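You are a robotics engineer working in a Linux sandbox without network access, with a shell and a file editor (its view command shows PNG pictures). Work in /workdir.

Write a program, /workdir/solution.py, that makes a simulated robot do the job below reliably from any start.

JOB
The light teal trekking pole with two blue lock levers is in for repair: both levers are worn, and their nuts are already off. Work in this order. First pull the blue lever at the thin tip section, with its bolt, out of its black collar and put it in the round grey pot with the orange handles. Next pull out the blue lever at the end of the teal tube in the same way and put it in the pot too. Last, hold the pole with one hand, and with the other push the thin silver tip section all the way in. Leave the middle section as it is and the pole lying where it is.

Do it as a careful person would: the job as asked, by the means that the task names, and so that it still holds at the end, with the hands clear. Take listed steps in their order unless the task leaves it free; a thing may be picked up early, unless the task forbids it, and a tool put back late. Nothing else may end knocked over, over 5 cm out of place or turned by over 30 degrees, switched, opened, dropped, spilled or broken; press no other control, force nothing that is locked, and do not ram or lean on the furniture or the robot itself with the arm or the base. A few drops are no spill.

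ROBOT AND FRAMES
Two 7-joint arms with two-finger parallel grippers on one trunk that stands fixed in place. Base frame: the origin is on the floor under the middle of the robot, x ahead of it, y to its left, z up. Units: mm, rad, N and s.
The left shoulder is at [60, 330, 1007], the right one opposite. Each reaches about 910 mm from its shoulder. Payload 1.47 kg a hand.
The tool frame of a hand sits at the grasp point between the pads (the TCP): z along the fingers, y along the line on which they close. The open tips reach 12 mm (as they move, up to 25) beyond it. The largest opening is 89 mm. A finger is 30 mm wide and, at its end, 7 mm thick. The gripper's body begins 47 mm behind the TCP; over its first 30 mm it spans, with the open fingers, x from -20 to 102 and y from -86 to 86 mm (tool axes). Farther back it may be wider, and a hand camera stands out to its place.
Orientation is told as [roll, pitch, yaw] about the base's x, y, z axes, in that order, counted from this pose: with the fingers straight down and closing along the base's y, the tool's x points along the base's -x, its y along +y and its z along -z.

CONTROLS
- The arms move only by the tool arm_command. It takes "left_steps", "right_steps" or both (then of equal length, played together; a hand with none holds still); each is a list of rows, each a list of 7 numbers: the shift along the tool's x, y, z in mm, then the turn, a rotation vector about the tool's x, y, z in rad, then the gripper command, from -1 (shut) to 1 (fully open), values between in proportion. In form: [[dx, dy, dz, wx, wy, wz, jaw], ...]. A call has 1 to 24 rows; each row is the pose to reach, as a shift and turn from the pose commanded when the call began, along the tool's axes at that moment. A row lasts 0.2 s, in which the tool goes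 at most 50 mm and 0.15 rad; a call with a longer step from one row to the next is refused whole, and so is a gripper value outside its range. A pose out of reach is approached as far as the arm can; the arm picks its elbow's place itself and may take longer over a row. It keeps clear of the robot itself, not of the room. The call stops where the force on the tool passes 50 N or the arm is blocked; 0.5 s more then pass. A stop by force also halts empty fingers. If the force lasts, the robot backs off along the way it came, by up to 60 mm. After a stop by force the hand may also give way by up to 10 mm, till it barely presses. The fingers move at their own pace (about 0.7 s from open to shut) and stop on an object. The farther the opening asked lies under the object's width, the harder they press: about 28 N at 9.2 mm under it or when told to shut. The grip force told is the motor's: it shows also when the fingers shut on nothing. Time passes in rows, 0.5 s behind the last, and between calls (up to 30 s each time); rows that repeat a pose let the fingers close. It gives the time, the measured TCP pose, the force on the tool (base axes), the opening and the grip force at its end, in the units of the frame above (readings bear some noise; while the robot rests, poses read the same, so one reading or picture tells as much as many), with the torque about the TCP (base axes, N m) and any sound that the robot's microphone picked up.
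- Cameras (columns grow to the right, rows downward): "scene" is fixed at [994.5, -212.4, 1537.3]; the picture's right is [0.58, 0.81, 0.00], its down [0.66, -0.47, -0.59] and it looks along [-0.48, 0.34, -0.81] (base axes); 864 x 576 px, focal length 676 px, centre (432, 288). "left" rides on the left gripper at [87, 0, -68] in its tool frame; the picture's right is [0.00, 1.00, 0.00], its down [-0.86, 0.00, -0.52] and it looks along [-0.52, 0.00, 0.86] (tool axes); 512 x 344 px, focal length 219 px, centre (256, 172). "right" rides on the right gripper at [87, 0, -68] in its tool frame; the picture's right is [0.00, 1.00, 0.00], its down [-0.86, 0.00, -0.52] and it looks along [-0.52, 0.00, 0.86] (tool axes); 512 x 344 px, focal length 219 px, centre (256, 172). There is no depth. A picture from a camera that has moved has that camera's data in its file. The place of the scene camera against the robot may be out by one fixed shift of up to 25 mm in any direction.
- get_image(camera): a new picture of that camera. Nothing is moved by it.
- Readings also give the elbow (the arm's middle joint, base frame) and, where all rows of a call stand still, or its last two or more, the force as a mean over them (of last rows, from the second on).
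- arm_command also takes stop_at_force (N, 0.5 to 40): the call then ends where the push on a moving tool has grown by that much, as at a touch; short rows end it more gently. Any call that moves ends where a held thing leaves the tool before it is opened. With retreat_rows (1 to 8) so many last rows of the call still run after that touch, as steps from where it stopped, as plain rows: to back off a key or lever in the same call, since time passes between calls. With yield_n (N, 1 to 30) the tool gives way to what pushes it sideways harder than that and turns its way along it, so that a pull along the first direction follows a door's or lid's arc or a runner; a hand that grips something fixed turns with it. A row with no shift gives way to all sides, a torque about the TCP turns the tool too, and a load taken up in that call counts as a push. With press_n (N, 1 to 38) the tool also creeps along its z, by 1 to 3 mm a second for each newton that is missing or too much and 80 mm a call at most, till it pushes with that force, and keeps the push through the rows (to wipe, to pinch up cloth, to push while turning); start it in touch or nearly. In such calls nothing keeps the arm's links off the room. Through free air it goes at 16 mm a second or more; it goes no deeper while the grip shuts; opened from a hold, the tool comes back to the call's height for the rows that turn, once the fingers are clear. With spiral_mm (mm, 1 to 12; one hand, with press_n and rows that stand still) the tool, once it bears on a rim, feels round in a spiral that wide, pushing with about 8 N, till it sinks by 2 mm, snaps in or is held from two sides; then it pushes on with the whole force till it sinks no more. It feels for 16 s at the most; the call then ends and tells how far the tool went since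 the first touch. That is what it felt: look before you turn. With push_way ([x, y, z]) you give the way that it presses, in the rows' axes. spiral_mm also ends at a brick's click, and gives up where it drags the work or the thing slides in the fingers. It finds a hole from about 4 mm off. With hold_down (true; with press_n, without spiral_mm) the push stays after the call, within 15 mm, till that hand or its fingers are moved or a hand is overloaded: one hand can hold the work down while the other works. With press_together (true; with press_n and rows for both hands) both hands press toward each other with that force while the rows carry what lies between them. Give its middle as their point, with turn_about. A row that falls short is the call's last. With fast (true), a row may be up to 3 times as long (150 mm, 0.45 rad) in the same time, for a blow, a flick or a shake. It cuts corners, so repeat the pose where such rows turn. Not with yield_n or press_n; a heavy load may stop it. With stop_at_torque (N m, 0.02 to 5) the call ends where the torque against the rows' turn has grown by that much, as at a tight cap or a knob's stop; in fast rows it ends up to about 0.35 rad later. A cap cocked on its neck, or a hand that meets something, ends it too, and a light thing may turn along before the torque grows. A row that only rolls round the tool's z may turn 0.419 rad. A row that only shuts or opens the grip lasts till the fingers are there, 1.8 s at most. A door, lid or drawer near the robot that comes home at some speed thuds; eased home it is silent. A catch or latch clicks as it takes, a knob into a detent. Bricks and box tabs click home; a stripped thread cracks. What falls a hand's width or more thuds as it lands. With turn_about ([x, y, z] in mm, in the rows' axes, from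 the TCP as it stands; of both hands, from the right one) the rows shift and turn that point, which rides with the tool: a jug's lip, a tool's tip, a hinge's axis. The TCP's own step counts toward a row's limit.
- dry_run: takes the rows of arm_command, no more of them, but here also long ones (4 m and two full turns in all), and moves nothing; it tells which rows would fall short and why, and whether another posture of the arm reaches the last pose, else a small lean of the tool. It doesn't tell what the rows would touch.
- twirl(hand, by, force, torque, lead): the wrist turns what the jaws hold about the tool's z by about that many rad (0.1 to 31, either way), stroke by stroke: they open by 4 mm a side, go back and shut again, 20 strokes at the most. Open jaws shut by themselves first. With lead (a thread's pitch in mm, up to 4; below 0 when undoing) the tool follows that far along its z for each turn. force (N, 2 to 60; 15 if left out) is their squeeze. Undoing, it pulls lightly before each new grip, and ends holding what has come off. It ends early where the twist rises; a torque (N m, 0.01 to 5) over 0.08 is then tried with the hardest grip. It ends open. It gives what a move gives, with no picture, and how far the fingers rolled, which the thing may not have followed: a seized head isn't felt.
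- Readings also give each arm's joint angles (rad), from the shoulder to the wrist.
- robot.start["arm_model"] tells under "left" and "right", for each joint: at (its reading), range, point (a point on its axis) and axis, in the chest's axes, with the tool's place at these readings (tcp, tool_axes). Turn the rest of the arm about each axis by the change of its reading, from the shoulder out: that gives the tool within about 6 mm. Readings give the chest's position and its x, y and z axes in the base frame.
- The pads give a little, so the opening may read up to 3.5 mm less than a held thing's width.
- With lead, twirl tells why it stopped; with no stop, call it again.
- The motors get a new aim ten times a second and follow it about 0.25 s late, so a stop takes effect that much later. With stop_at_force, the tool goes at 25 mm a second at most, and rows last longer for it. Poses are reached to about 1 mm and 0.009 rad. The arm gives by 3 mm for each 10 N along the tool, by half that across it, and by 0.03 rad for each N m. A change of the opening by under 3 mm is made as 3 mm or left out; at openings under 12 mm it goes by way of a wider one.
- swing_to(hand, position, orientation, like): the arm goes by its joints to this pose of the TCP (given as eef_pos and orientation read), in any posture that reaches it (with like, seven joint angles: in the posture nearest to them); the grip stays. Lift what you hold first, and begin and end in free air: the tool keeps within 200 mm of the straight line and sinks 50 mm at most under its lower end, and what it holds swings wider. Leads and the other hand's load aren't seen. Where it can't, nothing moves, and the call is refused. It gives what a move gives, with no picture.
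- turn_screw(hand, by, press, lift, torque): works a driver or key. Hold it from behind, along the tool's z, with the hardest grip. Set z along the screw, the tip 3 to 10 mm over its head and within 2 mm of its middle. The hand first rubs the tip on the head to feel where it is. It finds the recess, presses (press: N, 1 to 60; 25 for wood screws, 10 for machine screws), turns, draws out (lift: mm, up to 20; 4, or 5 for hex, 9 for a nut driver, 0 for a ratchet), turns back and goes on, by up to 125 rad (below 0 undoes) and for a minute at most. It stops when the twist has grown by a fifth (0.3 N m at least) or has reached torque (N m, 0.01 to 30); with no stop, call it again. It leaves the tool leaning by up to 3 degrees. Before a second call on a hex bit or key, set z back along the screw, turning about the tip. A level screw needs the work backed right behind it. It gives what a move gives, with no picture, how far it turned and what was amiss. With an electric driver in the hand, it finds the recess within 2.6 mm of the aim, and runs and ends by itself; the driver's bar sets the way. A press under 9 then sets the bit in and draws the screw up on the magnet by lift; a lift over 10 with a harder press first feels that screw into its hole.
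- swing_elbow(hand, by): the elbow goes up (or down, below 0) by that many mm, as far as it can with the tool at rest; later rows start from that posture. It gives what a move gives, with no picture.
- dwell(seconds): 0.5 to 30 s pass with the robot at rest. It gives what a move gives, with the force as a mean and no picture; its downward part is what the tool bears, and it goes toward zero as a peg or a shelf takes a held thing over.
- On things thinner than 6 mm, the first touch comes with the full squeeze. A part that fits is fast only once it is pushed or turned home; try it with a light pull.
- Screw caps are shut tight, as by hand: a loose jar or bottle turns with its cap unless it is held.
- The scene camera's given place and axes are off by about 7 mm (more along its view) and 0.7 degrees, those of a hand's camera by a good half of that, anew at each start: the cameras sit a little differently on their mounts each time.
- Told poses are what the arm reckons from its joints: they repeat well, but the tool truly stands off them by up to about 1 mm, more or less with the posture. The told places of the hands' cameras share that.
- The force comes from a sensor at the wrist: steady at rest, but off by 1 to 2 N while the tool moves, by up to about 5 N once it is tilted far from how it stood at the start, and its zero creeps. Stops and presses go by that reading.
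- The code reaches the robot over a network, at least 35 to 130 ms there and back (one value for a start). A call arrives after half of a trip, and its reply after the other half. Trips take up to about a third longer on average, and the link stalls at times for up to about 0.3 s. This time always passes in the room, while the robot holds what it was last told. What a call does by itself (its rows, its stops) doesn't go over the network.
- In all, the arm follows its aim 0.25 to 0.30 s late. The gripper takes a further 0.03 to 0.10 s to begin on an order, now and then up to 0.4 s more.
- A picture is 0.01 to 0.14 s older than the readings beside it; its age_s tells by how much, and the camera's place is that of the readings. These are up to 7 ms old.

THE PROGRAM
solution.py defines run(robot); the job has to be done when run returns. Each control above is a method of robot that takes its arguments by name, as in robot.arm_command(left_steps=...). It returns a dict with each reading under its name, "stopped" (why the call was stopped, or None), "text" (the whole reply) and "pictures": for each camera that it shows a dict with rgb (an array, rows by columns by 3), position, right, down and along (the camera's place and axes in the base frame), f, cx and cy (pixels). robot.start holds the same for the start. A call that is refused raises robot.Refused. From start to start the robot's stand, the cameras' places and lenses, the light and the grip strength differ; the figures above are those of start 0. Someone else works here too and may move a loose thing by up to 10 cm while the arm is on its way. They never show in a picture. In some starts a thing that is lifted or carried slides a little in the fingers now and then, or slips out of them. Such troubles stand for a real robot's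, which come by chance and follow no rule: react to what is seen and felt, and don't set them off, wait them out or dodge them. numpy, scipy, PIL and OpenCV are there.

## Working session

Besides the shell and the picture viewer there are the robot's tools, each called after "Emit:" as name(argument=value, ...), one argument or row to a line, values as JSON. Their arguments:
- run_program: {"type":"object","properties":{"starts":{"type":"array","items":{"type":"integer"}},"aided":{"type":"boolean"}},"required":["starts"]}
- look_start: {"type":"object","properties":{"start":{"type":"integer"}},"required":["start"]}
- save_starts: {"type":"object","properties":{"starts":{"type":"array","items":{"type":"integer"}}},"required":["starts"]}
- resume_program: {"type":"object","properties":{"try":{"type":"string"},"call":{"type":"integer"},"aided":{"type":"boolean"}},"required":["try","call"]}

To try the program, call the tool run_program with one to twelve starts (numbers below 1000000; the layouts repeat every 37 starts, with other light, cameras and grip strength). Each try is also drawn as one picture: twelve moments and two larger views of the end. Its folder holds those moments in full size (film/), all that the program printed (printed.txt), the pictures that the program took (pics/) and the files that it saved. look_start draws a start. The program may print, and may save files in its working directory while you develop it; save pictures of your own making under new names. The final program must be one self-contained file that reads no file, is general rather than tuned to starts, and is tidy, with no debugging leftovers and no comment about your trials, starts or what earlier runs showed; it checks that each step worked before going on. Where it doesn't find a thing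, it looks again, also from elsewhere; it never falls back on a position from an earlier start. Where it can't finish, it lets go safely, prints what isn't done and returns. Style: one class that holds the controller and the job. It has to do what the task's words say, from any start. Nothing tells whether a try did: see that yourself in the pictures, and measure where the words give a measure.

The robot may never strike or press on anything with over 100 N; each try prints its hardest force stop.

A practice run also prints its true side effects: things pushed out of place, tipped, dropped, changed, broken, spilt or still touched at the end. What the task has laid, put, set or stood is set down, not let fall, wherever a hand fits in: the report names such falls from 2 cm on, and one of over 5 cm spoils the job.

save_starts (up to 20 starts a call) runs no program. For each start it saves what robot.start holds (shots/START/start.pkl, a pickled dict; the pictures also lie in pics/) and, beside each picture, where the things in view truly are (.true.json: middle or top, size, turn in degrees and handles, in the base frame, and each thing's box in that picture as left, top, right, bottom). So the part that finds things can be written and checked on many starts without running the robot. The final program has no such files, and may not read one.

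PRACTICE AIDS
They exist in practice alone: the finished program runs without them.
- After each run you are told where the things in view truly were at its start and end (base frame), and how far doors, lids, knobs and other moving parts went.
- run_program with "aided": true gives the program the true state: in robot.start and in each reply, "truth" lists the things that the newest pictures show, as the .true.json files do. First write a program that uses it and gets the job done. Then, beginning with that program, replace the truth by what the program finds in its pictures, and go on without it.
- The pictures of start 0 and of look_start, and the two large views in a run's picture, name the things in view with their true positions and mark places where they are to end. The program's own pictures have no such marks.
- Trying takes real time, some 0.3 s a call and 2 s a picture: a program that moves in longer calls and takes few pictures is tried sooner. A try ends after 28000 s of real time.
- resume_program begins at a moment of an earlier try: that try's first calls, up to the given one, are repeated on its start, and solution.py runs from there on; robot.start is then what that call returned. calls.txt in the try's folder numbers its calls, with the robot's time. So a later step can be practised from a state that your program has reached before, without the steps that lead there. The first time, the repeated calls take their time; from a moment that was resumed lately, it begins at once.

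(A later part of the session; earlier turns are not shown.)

View /workdir/dev/m1.png

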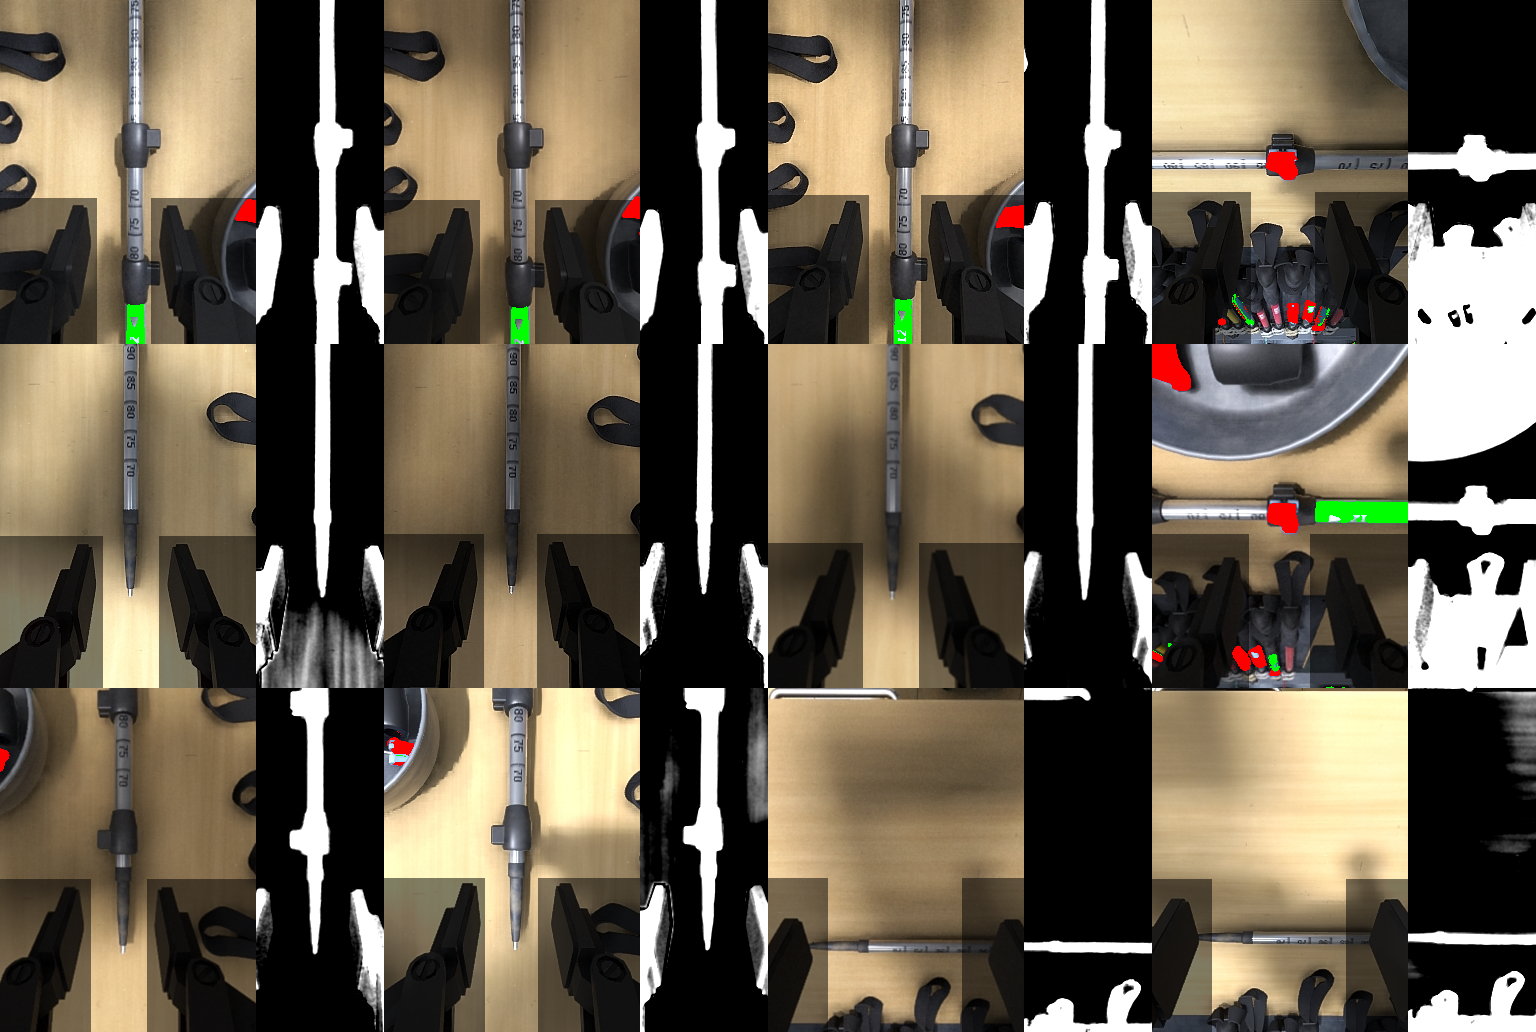

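```bash
cd /workdir && ls && wc -l solution.py && cat solution.py
```

```text
dev
pics
runs
shots
solution.py
start0
764 solution.py
"""Pull two worn lock levers off a trekking pole, put them in the pot, push the tip section in.

Lengths are in mm and forces in N. The hand on the side of the pole's handle is the holder,
the other one the worker. Places on the pole are given as the distance from the end of the
teal tube toward the tip.
"""
from itertools import combinations, product

import cv2
import numpy as np
from scipy import ndimage
from scipy.spatial.transform import Rotation

AHEAD, LEFT, UP = np.eye(3)
HANDS = ("left", "right")

# The robot.
FINGERS_DOWN = np.diag([-1.0, 1.0, -1.0])   # tool axes at orientation zero
FULL_OPENING = 89.0
FINGER_REACH = 24.5                         # tips beyond the TCP, up to half open
OPEN_FINGER_REACH = 12.0                    # and fully open
FINGER_HALF_WIDTH = 15.0
FINGER_THICKNESS = 7.0
WRIST_BACK, WRIST_ASIDE = 247.0, 76.0       # the wrist's centre, from the TCP
EASY_STRETCH = 622.0                        # shoulder to wrist, elbow still bent
VIEW_SPOT = np.array([34.0, 0.0, 125.0])    # tool point that the camera sees clear of the fingers

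# The things. Heights are above the bench.
AXIS_HEIGHT = 14.0
TUBE_WIDTH, MIDDLE_WIDTH, FERRULE_WIDTH = 18.0, 16.0, 11.0
TUBE_LENGTH = 230.0
COLLAR_FACE = 14.0                          # from a lever to the tip-side face of its collar
HOME_LENGTH = 82.0                          # what sticks out of the collar with the tip section in
HUB_HEIGHT, BLADE_HEIGHT = 29.0, 41.0
POT_RADIUS, POT_HEIGHT, POT_FLOOR = 76.0, 44.0, 4.0

# The way of working.
TRAVEL_HEIGHT = 112.0                       # TCP height at which all things are cleared
TUBE_HOLD = -140.0
POLE_PITCH, LEVER_PITCH, LAYING_PITCH = np.radians([30.0, -15.0, 25.0])
TRIES = 4


class PoleRepair:
    """The controller, the picture reading and the job."""

    def __init__(self, robot):
        self.robot = robot
        self.reading = robot.start
        self.aim = {hand: self.pose(hand) for hand in HANDS}
        self.opening = {hand: FULL_OPENING for hand in HANDS}
        self.camera_shift = {hand: np.zeros(3) for hand in HANDS}
        self.holder, self.worker = HANDS
        self.bench = None       # height of the bench top
        self.origin = None      # end of the teal tube
        self.tipward = None     # direction of the pole
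        self.seats = {}         # place of each lever along the pole
        self.seated = {}        # position of each lever that is still in its collar
        self.pot = None         # middle of the pot's floor
        self.blue_in_pot = 0.0  # area of the levers seen in the pot
        self.carrying = False

    # ------------------------------------------------------------------ the job

    def run(self):
        steps = [
            ("finding the pole and the pot", self.survey),
            ("the tip section's lever into the pot", lambda: self.remove_lever("lower")),
            ("the teal tube's lever into the pot", lambda: self.remove_lever("upper")),
            ("pushing the tip section in", self.push_tip_in),
        ]
        for done, (_, step) in enumerate(steps):
            try:
                step()
            except (RuntimeError, self.robot.Refused) as trouble:
                self.withdraw()
                print(f"Stopped: {trouble}. Not done:", "; ".join(name for name, _ in steps[done:]))
                return
        self.withdraw()
        print("Done: both levers are in the pot and the tip section is in.")

    def survey(self):
        """Find the pole and the pot from afar, then true up both hand cameras."""
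        for reach, spread, height, pitch in ((490, 170, 1000, -12), (450, 260, 1070, -22),
                                             (540, 130, 1080, 0)):
            for hand, side in zip(HANDS, (1, -1)):
                self.move(hand, np.array([reach, side * spread, height]),
                          self.axes(AHEAD, np.radians(pitch)), FULL_OPENING)
            views = [self.look(camera) for camera in (*HANDS, "scene")]
            if self.find_pole(views) and any(self.find_pot(view) for view in views):
                break
        else:
            raise RuntimeError("the pole with two blue levers and the pot were not both seen")
        self.holder, self.worker = HANDS if self.tipward @ LEFT < 0 else HANDS[::-1]
        self.calibrate(self.worker, [(290, -75), (350, -110), (230, -130)])
        self.calibrate(self.holder, [(-170, -75), (-240, -110), (-120, -130)])

    def remove_lever(self, name):
        """Bring one lever from its collar into the pot, and fetch it if it is lost on the way."""
        for _ in range(2 * TRIES):
            if self.opening[self.holder] > 0:
                self.hold_pole(TUBE_HOLD, TUBE_WIDTH)
            standing = self.sight_lever(name)
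            if standing:
                self.pull_lever(name)
            else:
                stray = self.find_stray_lever(name)
                if stray is not None:
                    self.pick_up_lever(*stray)
                elif self.pot_has_gained_lever():
                    return
                else:
                    raise RuntimeError(f"the {name} lever is nowhere to be seen")
            if self.carrying and self.lay_in_pot(standing):
                if self.pot_has_gained_lever() or self.find_stray_lever(name) is None:
                    return
        raise RuntimeError(f"the {name} lever did not get into the pot")

    def push_tip_in(self):
        """Hold the middle section, so that it takes the push, and slide the tip section home."""
        hand = self.worker
        collar = self.seats["lower"] + COLLAR_FACE
        self.release(self.holder)
        self.travel(hand, self.on_pole(collar + 190, TRAVEL_HEIGHT), self.axes(self.tipward, POLE_PITCH), 40)
        self.hold_pole((self.seats["lower"] + self.seats["upper"]) / 2 - 14, MIDDLE_WIDTH)
        end = self.sight_tip(collar + 220)
        for _ in range(TRIES):
            gripped = self.grip_at(hand, self.on_pole(end - 36, 0), self.axes(self.tipward, POLE_PITCH), 40)
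            at_stop = (gripped is not None and abs(gripped - FERRULE_WIDTH) < 4
                       and self.slide_to_stop(end - collar - HOME_LENGTH))
            self.release(hand)
            end = self.sight_tip(collar + HOME_LENGTH if at_stop else end)
            if at_stop and end - collar < HOME_LENGTH + 8:
                return
        raise RuntimeError("the tip section does not go all the way in")

    def withdraw(self):
        """Set down what is carried, let go and lift both hands clear."""
        if self.bench is None:
            return
        try:
            if self.carrying:
                spot = self.on_pole(self.seats["lower"] + 120, TRAVEL_HEIGHT) - 70 * self.forward()
                self.travel(self.worker, spot, self.axes(self.forward(), 0))
                self.touch_down(self.worker, spot[2] - TRAVEL_HEIGHT + 15)
        except (RuntimeError, self.robot.Refused) as trouble:
            print(f"The lever could not be set down beside the pole: {trouble}.")
        for hand in (self.worker, self.holder):
            self.release(hand)

    # ------------------------------------------------------------------ handling the pole

    def forward(self):
        """The level direction across the pole, away from the robot."""
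        across = np.cross(UP, self.tipward)
        return across if across @ AHEAD > 0 else -across

    def on_pole(self, place, height):
        """The point over a place on the pole, at a height above the bench."""
        return self.at_height(self.origin + place * self.tipward, height)

    def at_height(self, point, height):
        return np.array([point[0], point[1], self.bench + height])

    def hold_pole(self, place, width):
        """Grip the pole with the holder, and check by the width that it is the right section."""
        hand = self.holder
        for _ in range(2 * TRIES):
            spot = self.on_pole(place, TRAVEL_HEIGHT)
            axes = self.leaned(hand, self.at_height(spot, 30), self.axes(-self.tipward, POLE_PITCH))
            self.travel(hand, spot, axes, 48)
            self.sight_pole(hand)
            if np.linalg.norm(self.on_pole(place, TRAVEL_HEIGHT) - spot) > 6:
                continue
            gripped = self.grip_at(hand, self.on_pole(place, 0), axes, 48)
            if gripped is not None and abs(gripped - width) < 1.5:
                self.bench = self.aim[hand][0][2] - self.finger_depth(axes, 48) - 2
                return
            self.release(hand)
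        raise RuntimeError("the pole could not be gripped")

    def sight_pole(self, hand):
        """Bring the pole's position up to date, from farther off if need be."""
        if self.track_pole(self.look(hand)):
            return
        self.travel(hand, self.on_pole(TUBE_HOLD / 2, 250) - 60 * self.forward(),
                    self.axes(-self.tipward, POLE_PITCH))
        if not any(self.track_pole(self.look(camera)) for camera in (hand, "scene")):
            raise RuntimeError("the pole is out of sight")

    def sight_tip(self, expected):
        """Hover over the end of the tip section and return its place."""
        hand = self.worker
        for _ in range(TRIES):
            self.travel(hand, self.on_pole(expected - 15, TRAVEL_HEIGHT),
                        self.axes(self.tipward, POLE_PITCH), 60)
            end = self.trace_tip(self.look(hand), expected)
            if end is not None and abs(end - expected) < 30:
                return end
            expected = expected + 50 if end is None else end
        raise RuntimeError("the end of the tip section was not seen")

    def slide_to_stop(self, expected):
        """Push the gripped tip section inward till the force tells of its end stop."""
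        hand, way = self.worker, -self.tipward
        start = self.aim[hand][0]
        rest = self.force(hand) @ way
        self.move(hand, start + max(expected - 15, 0) * way, step=5, stop_at_force=20)
        sliding = min(rest - self.force(hand) @ way, 15)
        while (self.aim[hand][0] - start) @ way < expected + 35:
            self.move(hand, self.aim[hand][0] + 3 * way, step=3, contact=True)
            if min(self.width(hand), self.width(self.holder)) < 4:
                return False
            if rest - self.force(hand) @ way > sliding + 5:
                self.move(hand, self.aim[hand][0] - 8 * way, step=3, contact=True)
                return True
        return False

    # ------------------------------------------------------------------ handling the levers

    def sight_lever(self, name):
        """Hover over a lever's collar; tell whether the lever stands in it, and note where."""
        hand = self.worker
        axes = self.axes(self.forward(), LEVER_PITCH)
        misses = 0
        for _ in range(TRIES + 2):
            place = self.seats[name]
            spot = self.on_pole(place + 35 * misses, TRAVEL_HEIGHT) - (25 - 25 * misses) * self.forward()
            self.travel(hand, spot, axes, 45)
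            view = self.look(hand)
            self.track_pole(view)
            seen = [lever for lever in self.standing_levers(view)
                    if abs((lever - self.origin) @ self.tipward - place) < 30]
            if not seen:
                misses += 1
                if misses == 2:
                    break
                continue
            self.seated[name] = seen[0]
            self.seats[name] = (seen[0] - self.origin) @ self.tipward
            if abs((seen[0] - spot) @ self.tipward) < 4:
                return True
            misses = 0
        self.seated.pop(name, None)
        return False

    def pull_lever(self, name):
        """Take the lever by its edges, down to the hub, and draw its bolt straight up."""
        hand = self.worker
        axes = self.aim[hand][1]
        grip = self.at_height(self.seated[name], HUB_HEIGHT) - FINGER_REACH * axes[:, 2]
        self.move(hand, grip + 40 * UP)
        if not self.move(hand, grip, step=4, stop_at_force=4):
            self.release(hand)
            return
        self.carrying = 15 < self.close(hand) < 24
        if self.carrying:
            self.carrying = self.move(hand, grip + 30 * UP, step=3, stop_at_force=35)
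        if not (self.carrying and self.carry(self.at_height(grip, TRAVEL_HEIGHT), axes)):
            self.release(hand)

    def carry(self, position, axes):
        """Move the worker with a lever in it; tell whether the lever is still there."""
        hand = self.worker
        for _ in range(2):
            arrived = self.move(hand, position, axes, step=20)
            self.carrying = self.width(hand) > 2.5
            if arrived or not self.carrying:
                return self.carrying
        raise RuntimeError("the hand with the lever is blocked")

    def lay_in_pot(self, standing):
        """Lower the lever onto a clear part of the pot's floor and let go once it touches."""
        hand = self.worker
        view = self.sight_pot()
        if not self.carrying:
            self.release(hand)
            return False
        spot, axes = self.clear_spot(view, standing)
        laid = self.carry(self.at_height(spot, TRAVEL_HEIGHT), axes)
        if laid:
            before = self.pot
            laid = self.find_pot(self.look(hand), near=before)
            moved = not laid or np.linalg.norm(self.pot - before) > 10
            if moved:
                return self.lay_in_pot(standing)
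            self.touch_down(hand, self.pot[2] + 15)
            laid = self.width(hand) > 2.5
        self.release(hand, slack=7)
        return laid

    def sight_pot(self):
        """Hover so that the whole floor of the pot is in view, and return that view."""
        hand = self.worker
        back = 0
        for _ in range(2 * TRIES):
            for pitch in np.radians([10, 0, -10, -20]):
                axes = self.axes(AHEAD, pitch)
                spot = self.pot - axes @ VIEW_SPOT - back * axes[:, 2]
                spot[2] = max(spot[2], self.bench + TRAVEL_HEIGHT)
                if self.reaches(hand, spot, axes):
                    break
            if self.carrying:
                self.carry(spot, axes)
            else:
                self.travel(hand, spot, axes)
            before, view = self.pot, self.look(hand)
            if self.find_pot(view, near=before):
                if back == 0 and np.linalg.norm(self.pot - before) < 12:
                    return view
                back = 0
            else:
                back = 0 if back and self.find_pot(self.look("scene")) else 130
        raise RuntimeError("the pot is out of sight")

    def pot_has_gained_lever(self):
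        view = self.sight_pot()
        area = sum(area for middle, area, _ in self.blue_patches(view, POT_FLOOR + 8)
                   if np.linalg.norm((middle - self.pot)[:2]) < POT_RADIUS)
        gained = area > self.blue_in_pot + 70
        self.blue_in_pot = max(area, self.blue_in_pot)
< truncated lines 330-495 >
...mth / view["bench_warmth"]), -1, 1) * free
        steps = np.arange(-int(110 / cell), int(110 / cell) + 1) * cell
        radius = np.hypot(*np.meshgrid(steps, steps)) - POT_RADIUS

        def mean_over(layer, inner, outer):
            ring = ((radius > inner) & (radius <= outer)).astype(np.float32)
            return cv2.filter2D(layer.astype(np.float32), -1, ring / ring.sum(),
                                borderType=cv2.BORDER_CONSTANT)

        score = (mean_over(grey, -12, 0) + mean_over(grey, -POT_RADIUS, -12) / 2
                 - mean_over(grey, 0, 12)) / 2.5
        score[mean_over(orange & free, -5, 30) < 0.004] = 0
        row, column = np.unravel_index(score.argmax(), score.shape)
        if score[row, column] < 0.42:
            return False
        self.pot = self.at_height(centre + grid[row] * AHEAD + grid[column] * LEFT, POT_FLOOR)
        return True

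    def clear_spot(self, view, standing):
        """The TCP's place and axes that keep the fingers and the lever farthest from the spare parts.

        A lever held standing is set on its bolt at a slant and lies down ahead of the fingers.
        """
        hand = self.worker
        grid = np.arange(-80.0, 80.1)
        light, blue = (self.rectify(view, layer, self.pot + 4 * UP, AHEAD, grid, grid)
                       for layer in ("light", "blue"))
        radius = np.hypot(*np.meshgrid(grid, grid))
        detail = ndimage.gaussian_gradient_magnitude(light, 1.2)
        clutter = np.clip(detail / 0.03 - 0.8, 0, 1) * (radius < POT_RADIUS - 17)
        lever = ndimage.binary_dilation(blue, iterations=4)
        clutter = ndimage.gaussian_filter(np.where(lever, 0.12, clutter), 4)

        pitch, length = (LAYING_PITCH, (-26, 46)) if standing else (0, (-32, 32))
        fingers = (-24, 12) if standing else (-16, 16)
        outline = np.array([(u, v) for u in range(*length, 4) for v in range(-24, 25, 4)
                            if abs(v) <= 12 or fingers[0] <= u <= fingers[1]], float)
        corners = np.array(list(product(fingers, (-25, 25))), float)
        ends = np.array([(length[0] + 4, 0), (length[1] - 6, 0)], float)
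        options = []
        for facing in self.facings(hand, -75, 20, 7.5):
            turn = np.array([facing[:2], np.cross(UP, facing)[:2]])
            for spot in product(np.arange(-45, 46, 3.0), repeat=2):
                if (np.linalg.norm(spot + corners @ turn, axis=1).max() < POT_RADIUS - 11
                        and np.linalg.norm(spot + ends @ turn, axis=1).max() < POT_RADIUS - 9):
                    rows, columns = np.round(spot + outline @ turn - grid[0]).astype(int).T
                    options.append((clutter[rows, columns].mean(), spot, facing))
        options.sort(key=lambda option: option[0])
        for slant, (_, spot, facing) in product((1, 0.6, 0.2, -0.3), options[:15]):
            axes = self.axes(facing, slant * pitch)
            position = self.at_height(self.pot + (*spot, 0), TRAVEL_HEIGHT)
            if self.reaches(hand, position, axes):
                return position, axes
        raise RuntimeError("the pot is out of reach")

    def calibrate(self, hand, spots):
        """Correct the hand camera's place by where it sees its own fingertips against the bench."""
        axes = self.axes(self.forward(), 0)
        for place, aside in spots:
            self.travel(hand, self.on_pole(place, TRAVEL_HEIGHT + 20) + (aside - 55) * self.forward(),
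                        axes, FULL_OPENING)
            shift = self.camera_error(self.look(hand), *self.pose(hand), self.width(hand))
            if shift is not None:
                self.camera_shift[hand] += shift
                return
        print(f"The {hand} camera could not be checked against the fingers; using it as mounted.")

    def camera_error(self, view, position, axes, opening):
        """The camera's true place less its given one, in tool axes, or None if the tips are unclear."""
        cell = 0.2
        xs, ys = np.arange(28, -4, -cell), np.arange(-62, 62, cell)
        tips = position + OPEN_FINGER_REACH * axes[:, 2]
        light = np.exp(self.rectify(view, "light", tips, axes[:, 0], xs, ys, axes[:, 1]))
        bright, dark = np.median(light[:15]), np.percentile(light, 3)
        fronts, insides = [], []
        for side in (-1, 1):
            half = light[:, side * ys > 30]
            finger = half < (np.median(half[:15]) + dark) / 2
            rows = np.flatnonzero(finger.sum(axis=1) * cell > 3)
            if bright < 1.8 * dark or not len(rows) or not 15 < rows[0] < len(xs) - 45:
                return None
            edge = [abs(ys[side * ys > 30][row]).min() for row in finger[rows[0] + 20:rows[0] + 45]
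                    if row.any()]
            if len(edge) < 25 or np.ptp(edge) > 1.5:
                return None
            fronts.append(xs[rows[0]])
            insides.append(side * np.mean(edge))
        given = axes.T @ (view["position"] - tips)
        seen = np.array([np.mean(fronts), np.mean(insides), 0])
        true = FINGER_HALF_WIDTH * AHEAD + (given - seen) * opening / np.ptp(insides)
        return true - given if np.ptp(fronts) < 3 and np.linalg.norm(true - given) < 14 else None

    # ------------------------------------------------------------------ pictures

    def look(self, camera):
        """Take a picture and add the colour layers and the part that the fingers leave free."""
        self.reading = self.robot.get_image(camera=camera)
        view = dict(self.reading["pictures"][camera])
        colour = cv2.GaussianBlur(view["rgb"].astype(np.float32), (0, 0), 0.7) + 10
        red, green, blue = np.moveaxis(np.log(colour), 2, 0)
        warmth = red - blue
        view.update(
            light=np.log(colour.mean(axis=2)), warmth=warmth,
            bench_warmth=max(np.percentile(warmth, 70), 0.25),
            teal=(green - red > 0.28) & (abs(blue - green) < 0.17),
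            blue=(blue - green > 0.2) & (warmth < -0.42),
            orange=(red - green > 0.33) & (green - blue > 0.5),
            free=np.ones(warmth.shape, bool))
        if camera in HANDS:
            position, axes = self.pose(camera)
            view["position"] = view["position"] + axes @ self.camera_shift[camera]
            gap = 0 if self.opening[camera] == 0 else self.width(camera) / 2 - 4
            marks = np.array([[FINGER_HALF_WIDTH + 4, 0, FINGER_REACH],
                              [-FINGER_HALF_WIDTH, -gap, FINGER_REACH],
                              [-FINGER_HALF_WIDTH, gap, FINGER_REACH]])
            (_, top), (left, _), (right, _) = self.project(view, position + marks @ axes.T).astype(int)
            view["free"][top:, :left] = view["free"][top:, right:] = False
        return view

    @staticmethod
    def project(view, points):
        offset = points - view["position"]
        depth = np.maximum(offset @ view["along"], 1e-3)
        return np.stack([view["cx"] - 0.5 + view["f"] * (offset @ view["right"]) / depth,
                         view["cy"] - 0.5 + view["f"] * (offset @ view["down"]) / depth], axis=-1)

    @staticmethod
    def rays(view, pixels):
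        slopes = (np.asarray(pixels) + 0.5 - (view["cx"], view["cy"])) / view["f"]
        return view["along"] + slopes @ np.array([view["right"], view["down"]])

    def on_plane(self, view, pixels, z):
        """Where the pixels' rays meet a level plane; rays that miss it end far away."""
        rays = self.rays(view, pixels)
        return view["position"] + rays * (z - view["position"][2]) / np.minimum(rays[:, 2:], -1e-3)

    def triangulate(self, first, pixel, second, other_pixel):
        """The point nearest to two rays, and the gap between them."""
        one, other = self.rays(first, pixel), self.rays(second, other_pixel)
        a, b = np.linalg.lstsq(np.column_stack([one, -other]),
                               second["position"] - first["position"], rcond=None)[0]
        p, q = first["position"] + a * one, second["position"] + b * other
        return (p + q) / 2, np.linalg.norm(p - q)

    def rectify(self, view, layer, start, way, rows, columns, side=None):
        """Sample a layer on a grid in a plane: rows along the way, columns to its side."""
        side = np.cross(UP, way) if side is None else side
        points = start + np.multiply.outer(rows, way)[:, None] + np.multiply.outer(columns, side)
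        pixels = np.clip(self.project(view, points), -1e4, 1e4).astype(np.float32)
        sampled = cv2.remap(view[layer].astype(np.float32), pixels, None, cv2.INTER_LINEAR)
        return sampled > 0.5 if view[layer].dtype == bool else sampled

    @staticmethod
    def patches(mask, smallest):
        """The pixels (column, row) of each connected patch, largest first."""
        closed = cv2.morphologyEx(mask.astype(np.uint8), cv2.MORPH_CLOSE, np.ones((3, 3), np.uint8))
        _, labels, stats, _ = cv2.connectedComponentsWithStats(closed)
        sizes = stats[1:, cv2.CC_STAT_AREA]
        return [np.argwhere(labels == index + 1)[:, ::-1].astype(float)
                for index in np.argsort(-sizes) if sizes[index] >= smallest]

    @staticmethod
    def main_axis(points):
        return points.mean(axis=0), np.linalg.eigh(np.cov(points.T))[1][:, -1]

    @staticmethod
    def level(way):
        return np.array([way[0], way[1], 0]) / np.hypot(way[0], way[1])

    # ------------------------------------------------------------------ the arms

    def pose(self, hand):
        turn = Rotation.from_euler("xyz", self.reading[f"{hand}_orientation"]).as_matrix()
        return np.array(self.reading[f"{hand}_eef_pos"], float), turn @ FINGERS_DOWN

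    def force(self, hand):
        return np.array(self.reading[f"{hand}_ft_force"], float)

    def width(self, hand):
        return self.reading[f"{hand}_width"]

    @staticmethod
    def axes(facing, pitch):
        """Tool axes with the fingers down, the camera behind them and the wrist pitched ahead."""
        side = np.cross(UP, facing)
        return Rotation.from_rotvec(pitch * side).as_matrix() @ np.column_stack([-facing, side, -UP])

    @staticmethod
    def facings(hand, outward, inward, step):
        """Level directions within the wrist's range, in degrees from straight ahead."""
        angles = np.radians(np.arange(outward, inward + 1, step)) * (1 if hand == "right" else -1)
        return [np.cos(angle) * AHEAD + np.sin(angle) * LEFT for angle in angles]

    @staticmethod
    def finger_depth(axes, opening):
        """How far the lowest corner of the fingers lies under the TCP."""
        return abs(axes[2]) @ (FINGER_HALF_WIDTH, opening / 2 + FINGER_THICKNESS, FINGER_REACH)

    def reaches(self, hand, position, axes):
        shoulder = np.add(self.reading["chest position"], self.robot.start["arm_model"][hand]["point"][0])
        x, y, z = axes.T @ (position - WRIST_BACK * axes[:, 2] - shoulder)
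        return np.hypot(np.hypot(x, y) - WRIST_ASIDE, z) < EASY_STRETCH

    def leaned(self, hand, position, axes):
        """The axes rolled about the pole toward the robot, as far as the arm's reach needs it."""
        for lean in np.radians(np.arange(0, 31, 5)):
            leaning = Rotation.from_rotvec(lean * np.cross(self.forward(), UP)).as_matrix() @ axes
            if self.reaches(hand, position, leaning):
                break
        return leaning

    def move(self, hand, position=None, axes=None, opening=None, step=40, contact=False, **guard):
        """Go in a straight line and settle; tell whether the tool got there without a stop."""
        position = self.aim[hand][0] if position is None else position
        axes = self.aim[hand][1] if axes is None else axes
        if opening is not None:
            self.opening[hand] = opening
        jaw = 2 * self.opening[hand] / FULL_OPENING - 1
        while True:
            start, start_axes = self.aim[hand]
            shift = start_axes.T @ (position - start)
            turn = Rotation.from_matrix(start_axes.T @ axes).as_rotvec()
            count = int(max(np.linalg.norm(shift) / step, np.linalg.norm(turn) / 0.12) + 0.999) or 1
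            parts = np.arange(1, min(count, 21) + 1) / count
            rows = [[*(part * shift).tolist(), *(part * turn).tolist(), jaw] for part in parts]
            self.reading = self.robot.arm_command(**{f"{hand}_steps": rows + rows[-1:] * 3}, **guard)
            goal = start + parts[-1] * (position - start)
            goal_axes = start_axes @ Rotation.from_rotvec(parts[-1] * turn).as_matrix()
            at, at_axes = self.pose(hand)
            miss = np.linalg.norm(at - goal)
            twist = Rotation.from_matrix(at_axes.T @ goal_axes).magnitude()
            failed = bool(self.reading["stopped"]) or (not contact and (miss > 8 or twist > 0.06))
            drifted = not contact and not guard and (miss > 1.5 or twist > 0.012)
            self.aim[hand] = (at, at_axes) if failed or drifted else (goal, goal_axes)
            if failed or parts[-1] == 1:
                return not failed

    def travel(self, hand, position, axes, opening=None):
        """Rise clear of all things, then go to a pose in free air."""
        here = self.aim[hand][0]
        if here[2] < self.bench + TRAVEL_HEIGHT - 10:
            self.move(hand, self.at_height(here, TRAVEL_HEIGHT), step=20)
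        if not (self.move(hand, position, axes, opening) or self.move(hand, position, axes)):
            print(f"The {hand} hand falls short of {position.round()}.")

    def touch_down(self, hand, lowest):
        """Lower the hand slowly, to that height at most; tell whether it touched something."""
        here = self.aim[hand][0]
        self.move(hand, np.array([here[0], here[1], lowest]), step=2, stop_at_force=2.5)
        return bool(self.reading["stopped"])

    def grip_at(self, hand, spot, axes, opening, gap=3):
        """Feel for the bench with the fingers astride a spot, lift off it and close; give the width."""
        touching = self.bench + self.finger_depth(axes, opening)
        self.move(hand, np.array([spot[0], spot[1], self.aim[hand][0][2]]), axes, opening)
        clear = self.move(hand, np.array([spot[0], spot[1], touching + 14]), step=5, stop_at_force=4)
        if not (clear and self.touch_down(hand, touching - 25)):
            return None
        self.move(hand, np.array([spot[0], spot[1], self.aim[hand][0][2] + gap]))
        return self.close(hand)

    def close(self, hand):
        self.move(hand, opening=0, contact=True)
        return self.width(hand)

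    def release(self, hand, slack=20):
        """Open the fingers a little, if they are shut, and lift them clear."""
        if self.opening[hand] == 0:
            self.move(hand, opening=min(self.width(hand) + slack, FULL_OPENING))
        if hand == self.worker:
            self.carrying = False
        here = self.aim[hand][0]
        if here[2] < self.bench + TRAVEL_HEIGHT:
            self.move(hand, self.at_height(here, TRAVEL_HEIGHT), step=15)


def run(robot):
    PoleRepair(robot).run()
```

```bash
cd /workdir && cat dev/offline.py && cat dev/load.py && ls runs dev
```

```text
import sys,time; sys.path.insert(0,'dev')
from load import *
import importlib, main
from main import *
np.set_printoptions(precision=1,suppress=True,linewidth=200)
ST=pickle.load(open('shots/0/start.pkl','rb'))
class Fake:
    Refused=KeyError
    def __init__(s): s.start=ST
    def get_image(s,camera): return dict(s.e['read'],pictures={camera:s.e['pic']})
def view(J,e):
    J.robot.e=e
    if e['cam']!='scene': J.opening[e['cam']]=0 if e['read'][e['cam']+'_finger_force']>5 else e['read'][e['cam']+'_width']
    return J.look(e['cam'])
def setup(D,verbose=False):
    J=PoleRepair(Fake())
    T=D[3]['truth']; P=np.array(T['camping pot']['centre'])
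    vs=[view(J,get(D,'survey',c)) for c in('left','right','scene')]
    ok=J.find_pole(vs)
    if verbose: print(' survey',ok,'bench %.1f'%J.bench,J.origin-P,J.tipward*100,{k:round(v) for k,v in J.seats.items()},[ (J.pot-P)[:2] if J.find_pot(v) else None for v in vs])
    J.find_pot(vs[0])
    for h in HANDS:
        v=view(J,get(D,'cal89',h)); sh=J.camera_error(v,*J.pose(h),J.width(h))
        if verbose: print(' cal',h,sh,end='')
        if sh is not None: J.camera_shift[h]=sh
    J.bench=708
    return J,P
if __name__=='__main__':
  for s,D in load().items():
    print(s); J,P=setup(D,True); print()
    for tag,c in(('cal50','left'),('hover_lower','right'),('hover_upper','right'),('released','left'),('mid','left')):
        e=get(D,tag,c); v=view(J,e); ok=J.track_pole(v)
        print('  ',tag,ok,(J.origin-P)[:2],'%.1f'%(J.tipward[0]*1000),end='')
        if c=='right':
            w=tag[6:]; L=np.array(e['truth']['pole twelve worn %s lever handle'%w]['pivot'])
            ls=J.standing_levers(v); l=ls[-1]; print(' n',len(ls),'lever',(l-L)[:2],end=''); J.seats[w]=(l-J.origin)@J.tipward
        print(';',end='')
    print()
    print('   pot',[ (J.pot-P)[:2] if J.find_pot(view(J,get(D,t)),near=P+[20,20,0]) else None for t in('pot_lower','done_lower','pot_upper','done_upper')],end=' ')
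    for t,x in(('tip',390),('end',240)):
        e=get(D,t); end=J.trace_tip(view(J,e),x); H=np.array(e['truth']['pole twelve lower section']['handles'][0])
        print(t,None if end is None else (round(end-J.seats['lower']-14),(J.on_pole(end-36,0)-H)[:2],round(J.tipward[0]*1000)),end=' ')
    print()
import pickle,glob,numpy as np,cv2
def load(pat='runs/006_start*'):
    return {d.split('start')[-1]:pickle.load(open(d+'/data.pkl','rb')) for d in sorted(glob.glob(pat))}
def get(D,tag,cam=None):
    return [e for e in D if e['tag']==tag and (cam is None or e['cam']==cam)][0]
def save(ims,cols,out='dev/m1.png',scale=1):
    h=max(i.shape[0] for i in ims); w=max(i.shape[1] for i in ims)
    rows=(len(ims)+cols-1)//cols
    M=np.zeros((rows*h,cols*w,3),np.uint8)
    for k,i in enumerate(ims):
        if i.ndim==2: i=np.dstack([i]*3)
        M[k//cols*h:k//cols*h+i.shape[0],k%cols*w:k%cols*w+i.shape[1]]=i
    if scale!=1: M=cv2.resize(M,None,fx=scale,fy=scale,interpolation=cv2.INTER_CUBIC)
    cv2.imwrite(out,M[...,::-1])
dev:
aided_collect.py
base.py
kin.py
load.py
m1.png
m2.png
main.py
mont.py
offline.py

runs:
003_start0
004_start0
005_start2
006_start1
006_start3
006_start4
006_start5
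006_start7
006_start8
```

```bash
cd /workdir && sed -n 322,505p solution.py
```

```text
        return gained

    def find_stray_lever(self, name):
        """Search the bench between the collar and the pot; return a lever's middle and direction."""
        hand = self.worker
        between = self.at_height((self.on_pole(self.seats[name], 0) + self.pot) / 2, 0)
        axes = self.axes(AHEAD, 0)
        for offset in (0 * AHEAD, 70 * AHEAD + 70 * self.tipward, -90 * AHEAD + 40 * self.tipward):
            self.travel(hand, between + offset - axes @ VIEW_SPOT + 70 * UP, axes, 40)
            stray = self.stray_lever(self.look(hand), between, 230)
            if stray is not None:
                self.travel(hand, self.at_height(stray[0] + 45 * AHEAD, TRAVEL_HEIGHT), axes)
                return self.stray_lever(self.look(hand), stray[0], 40) or stray
        return None

    def pick_up_lever(self, middle, lengthwise):
        """Pinch a lying lever across its blade, with the fingers clear of the pot and the pole."""
        hand = self.worker
        opening = 34

        def drawback(facing):
            across = np.cross(UP, facing)
            corners = [middle + a * FINGER_HALF_WIDTH * facing + b * (opening / 2 + 12) * across
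                       for a, b in product((-1, 0, 1), (-1, 1))]
            room = min(min(np.linalg.norm((c - self.pot)[:2]) - POT_RADIUS,
                           abs((c - self.origin) @ self.forward()) - 9) for c in corners)
            return 10 * (1 - abs(facing @ lengthwise)) + max(0, 3 - room)

        axes = self.axes(min(self.facings(hand, -150, 25, 5), key=drawback), 0)
        self.travel(hand, self.at_height(middle, TRAVEL_HEIGHT), axes, opening)
        gripped = self.grip_at(hand, middle, axes, opening, gap=1)
        self.carrying = gripped is not None and 2.5 < gripped < opening - 2
        if not (self.carrying and self.carry(self.at_height(middle, TRAVEL_HEIGHT), axes)):
            self.release(hand)

    # ------------------------------------------------------------------ finding things

    def find_pole(self, views):
        """Place a level teal tube by two views; it is the pole if two levers stand beyond one end."""
        for first, second in combinations(views, 2):
            for one, other, order in product(self.teal_bars(first), self.teal_bars(second), (1, -1)):
                ends, gaps = zip(*(self.triangulate(first, a, second, b)
                                   for a, b in zip(one, other[::order])))
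                span = ends[1] - ends[0]
                if max(gaps) > 30 or abs(span[2]) > 25 or abs(np.linalg.norm(span) - TUBE_LENGTH) > 35:
                    continue
                self.bench = (ends[0][2] + ends[1][2]) / 2 - AXIS_HEIGHT
                for (end, way), view in product(((ends[0], -span), (ends[1], span)), views):
                    self.origin, self.tipward = end, self.level(way)
                    levers = self.standing_levers(view)
                    if len(levers) == 2:
                        self.seated = dict(zip(("upper", "lower"), levers))
                        self.seats = {name: (lever - end) @ self.tipward
                                      for name, lever in self.seated.items()}
                        return True
        self.bench = None
        return False

    def teal_bars(self, view):
        """The two end pixels of each long teal patch."""
        bars = []
        for pixels in self.patches(view["teal"] & view["free"], 80):
            middle, way = self.main_axis(pixels)
            along = (pixels - middle) @ way
            if np.ptp(along) ** 2 > 5 * len(pixels):
                bars.append([middle + t * way for t in (along.min(), along.max())])
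        return bars

    def track_pole(self, view):
        """Update the pole's position from the teal tube's end and the pole's outline."""
        for pixels in self.patches(view["teal"] & view["free"], 150):
            points = self.on_plane(view, pixels, self.bench + AXIS_HEIGHT)
            middle, way = self.main_axis(points)
            way = way if way @ self.tipward > 0 else -way
            along = (points - middle) @ way
            end = middle + np.percentile(along, 99.8) * way
            width = 3.9 * np.std((points - middle) @ np.cross(UP, way))
            beyond = self.rectify(view, "free", end + 10 * way, way, [0], [0]).all()
            if (beyond and np.ptp(along) > 45 and 12 < width < 32 and way @ self.tipward > 0.7
                    and np.linalg.norm(end - self.origin) < 170):
                self.origin, self.tipward = end, self.level(way)
                self.align_pole(view, np.arange(-200.0, 280.0))
                return True
        return False

    def align_pole(self, view, places):
        """Fit the pole's axis to its outline against the bench; return where the outline is seen."""
        across = np.arange(-22, 22.1, 0.5)
        start = self.on_pole(0, AXIS_HEIGHT)
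        warmth = self.rectify(view, "warmth", start, self.tipward, places, across)
        free = self.rectify(view, "free", start, self.tipward, places, across).all(axis=1)
        cover = np.clip(2.5 * (0.8 - warmth / view["bench_warmth"]), 0, 1)
        width = 0.5 * cover.sum(axis=1)
        centre = (cover @ across) / (cover.sum(axis=1) + 1e-6)
        keep = free & (width > 4) & (width < 23)
        if keep.sum() > 40:
            for tolerance in (4, 2, 1):
                slope, offset = np.polyfit(places[keep], centre[keep], 1)
                error = abs(centre - offset - slope * places)
                keep &= error < max(tolerance, np.median(error[keep]))
            side = np.cross(UP, self.tipward)
            self.origin = start + offset * side
            self.tipward = self.level(self.tipward + slope * side)
        return free, width

    def trace_tip(self, view, expected):
        """The place where the pole's outline ends, or None if it runs on out of view."""
        places = np.arange(self.seats["lower"] - 40, expected + 120)
        free, _ = self.align_pole(view, places)
        across = np.arange(-16, 16.1, 0.5)
        start = self.on_pole(0, AXIS_HEIGHT - 1)
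        core, flanks = abs(across) <= 3, abs(across) >= 10
        warmth = self.rectify(view, "warmth", start, self.tipward, places, across)
        paler = np.median(warmth[:, flanks], axis=1) - warmth[:, core].mean(axis=1)
        there = free & ((paler > 0.2 * view["bench_warmth"])
                        | (warmth[:, core].mean(axis=1) < 0.5 * view["bench_warmth"]))
        there = ndimage.binary_opening(ndimage.binary_closing(there, np.ones(9)), np.ones(15))
        if not there.any():
            return expected - 80
        last = np.flatnonzero(there)[-1]
        return places[last] if free[last:last + 15].sum() == 15 else None

    def standing_levers(self, view):
        """The middles of the blades that stand on the pole, from the teal tube outward."""
        levers = []
        for middle, area, points in self.blue_patches(view, BLADE_HEIGHT):
            along = (points - self.origin) @ self.tipward
            place = np.percentile(along, [1, 99]).mean()
            aside = (middle - self.origin) @ self.forward()
            if 0 < place < 380 and abs(aside) < 45 and 100 < area < 2500:
                levers.append((place, self.on_pole(place, BLADE_HEIGHT) + aside * self.forward()))
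        return [lever for _, lever in sorted(levers, key=lambda entry: entry[0])]

    def stray_lever(self, view, near, radius):
        """The middle and direction of a lever that lies neither in the pot nor in a collar."""
        for middle, area, points in self.blue_patches(view, 7):
            ray = middle - view["position"]

            def passes(point):
                return np.linalg.norm(middle + ray * (point[2] - middle[2]) / ray[2] - point)

            if (70 < area < 1200 and np.linalg.norm(middle - near) < radius
                    and passes(self.at_height(self.pot, POT_HEIGHT)) > POT_RADIUS - 4
                    and all(passes(lever) > 22 for lever in self.seated.values())):
                return middle, self.main_axis(points)[1]
        return None

    def blue_patches(self, view, height):
        """Middle, area and points of each blue patch, taken to lie at a height above the bench."""
        found = []
        for pixels in self.patches(view["blue"] & view["free"], 10):
            points = self.on_plane(view, pixels, self.bench + height)
            middle = points.mean(axis=0)
            ray = middle - view["position"]
            pixel_area = (ray @ view["along"]) ** 3 / (view["f"] ** 2 * -ray[2])
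            found.append((middle, len(pixels) * pixel_area, points))
        return found

    def find_pot(self, view, near=None):
        """Match a grey disc with something orange at its rim, in the plane of the rim."""
        cell, half = (3.0, 480) if near is None else (1.5, 240)
        centre = self.at_height(self.origin if near is None else near, POT_HEIGHT)
        grid = np.arange(-half, half + 1, cell)
        warmth, free, orange = (self.rectify(view, layer, centre, AHEAD, grid, grid)
                                for layer in ("warmth", "free", "orange"))
        grey = np.clip(5 * (0.45 - warmth / view["bench_warmth"]), -1, 1) * free
        steps = np.arange(-int(110 / cell), int(110 / cell) + 1) * cell
        radius = np.hypot(*np.meshgrid(steps, steps)) - POT_RADIUS

        def mean_over(layer, inner, outer):
            ring = ((radius > inner) & (radius <= outer)).astype(np.float32)
            return cv2.filter2D(layer.astype(np.float32), -1, ring / ring.sum(),
                                borderType=cv2.BORDER_CONSTANT)

        score = (mean_over(grey, -12, 0) + mean_over(grey, -POT_RADIUS, -12) / 2
                 - mean_over(grey, 0, 12)) / 2.5
        score[mean_over(orange & free, -5, 30) < 0.004] = 0
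        row, column = np.unravel_index(score.argmax(), score.shape)
        if score[row, column] < 0.42:
            return False
        self.pot = self.at_height(centre + grid[row] * AHEAD + grid[column] * LEFT, POT_FLOOR)
        return True

    def clear_spot(self, view, standing):
```

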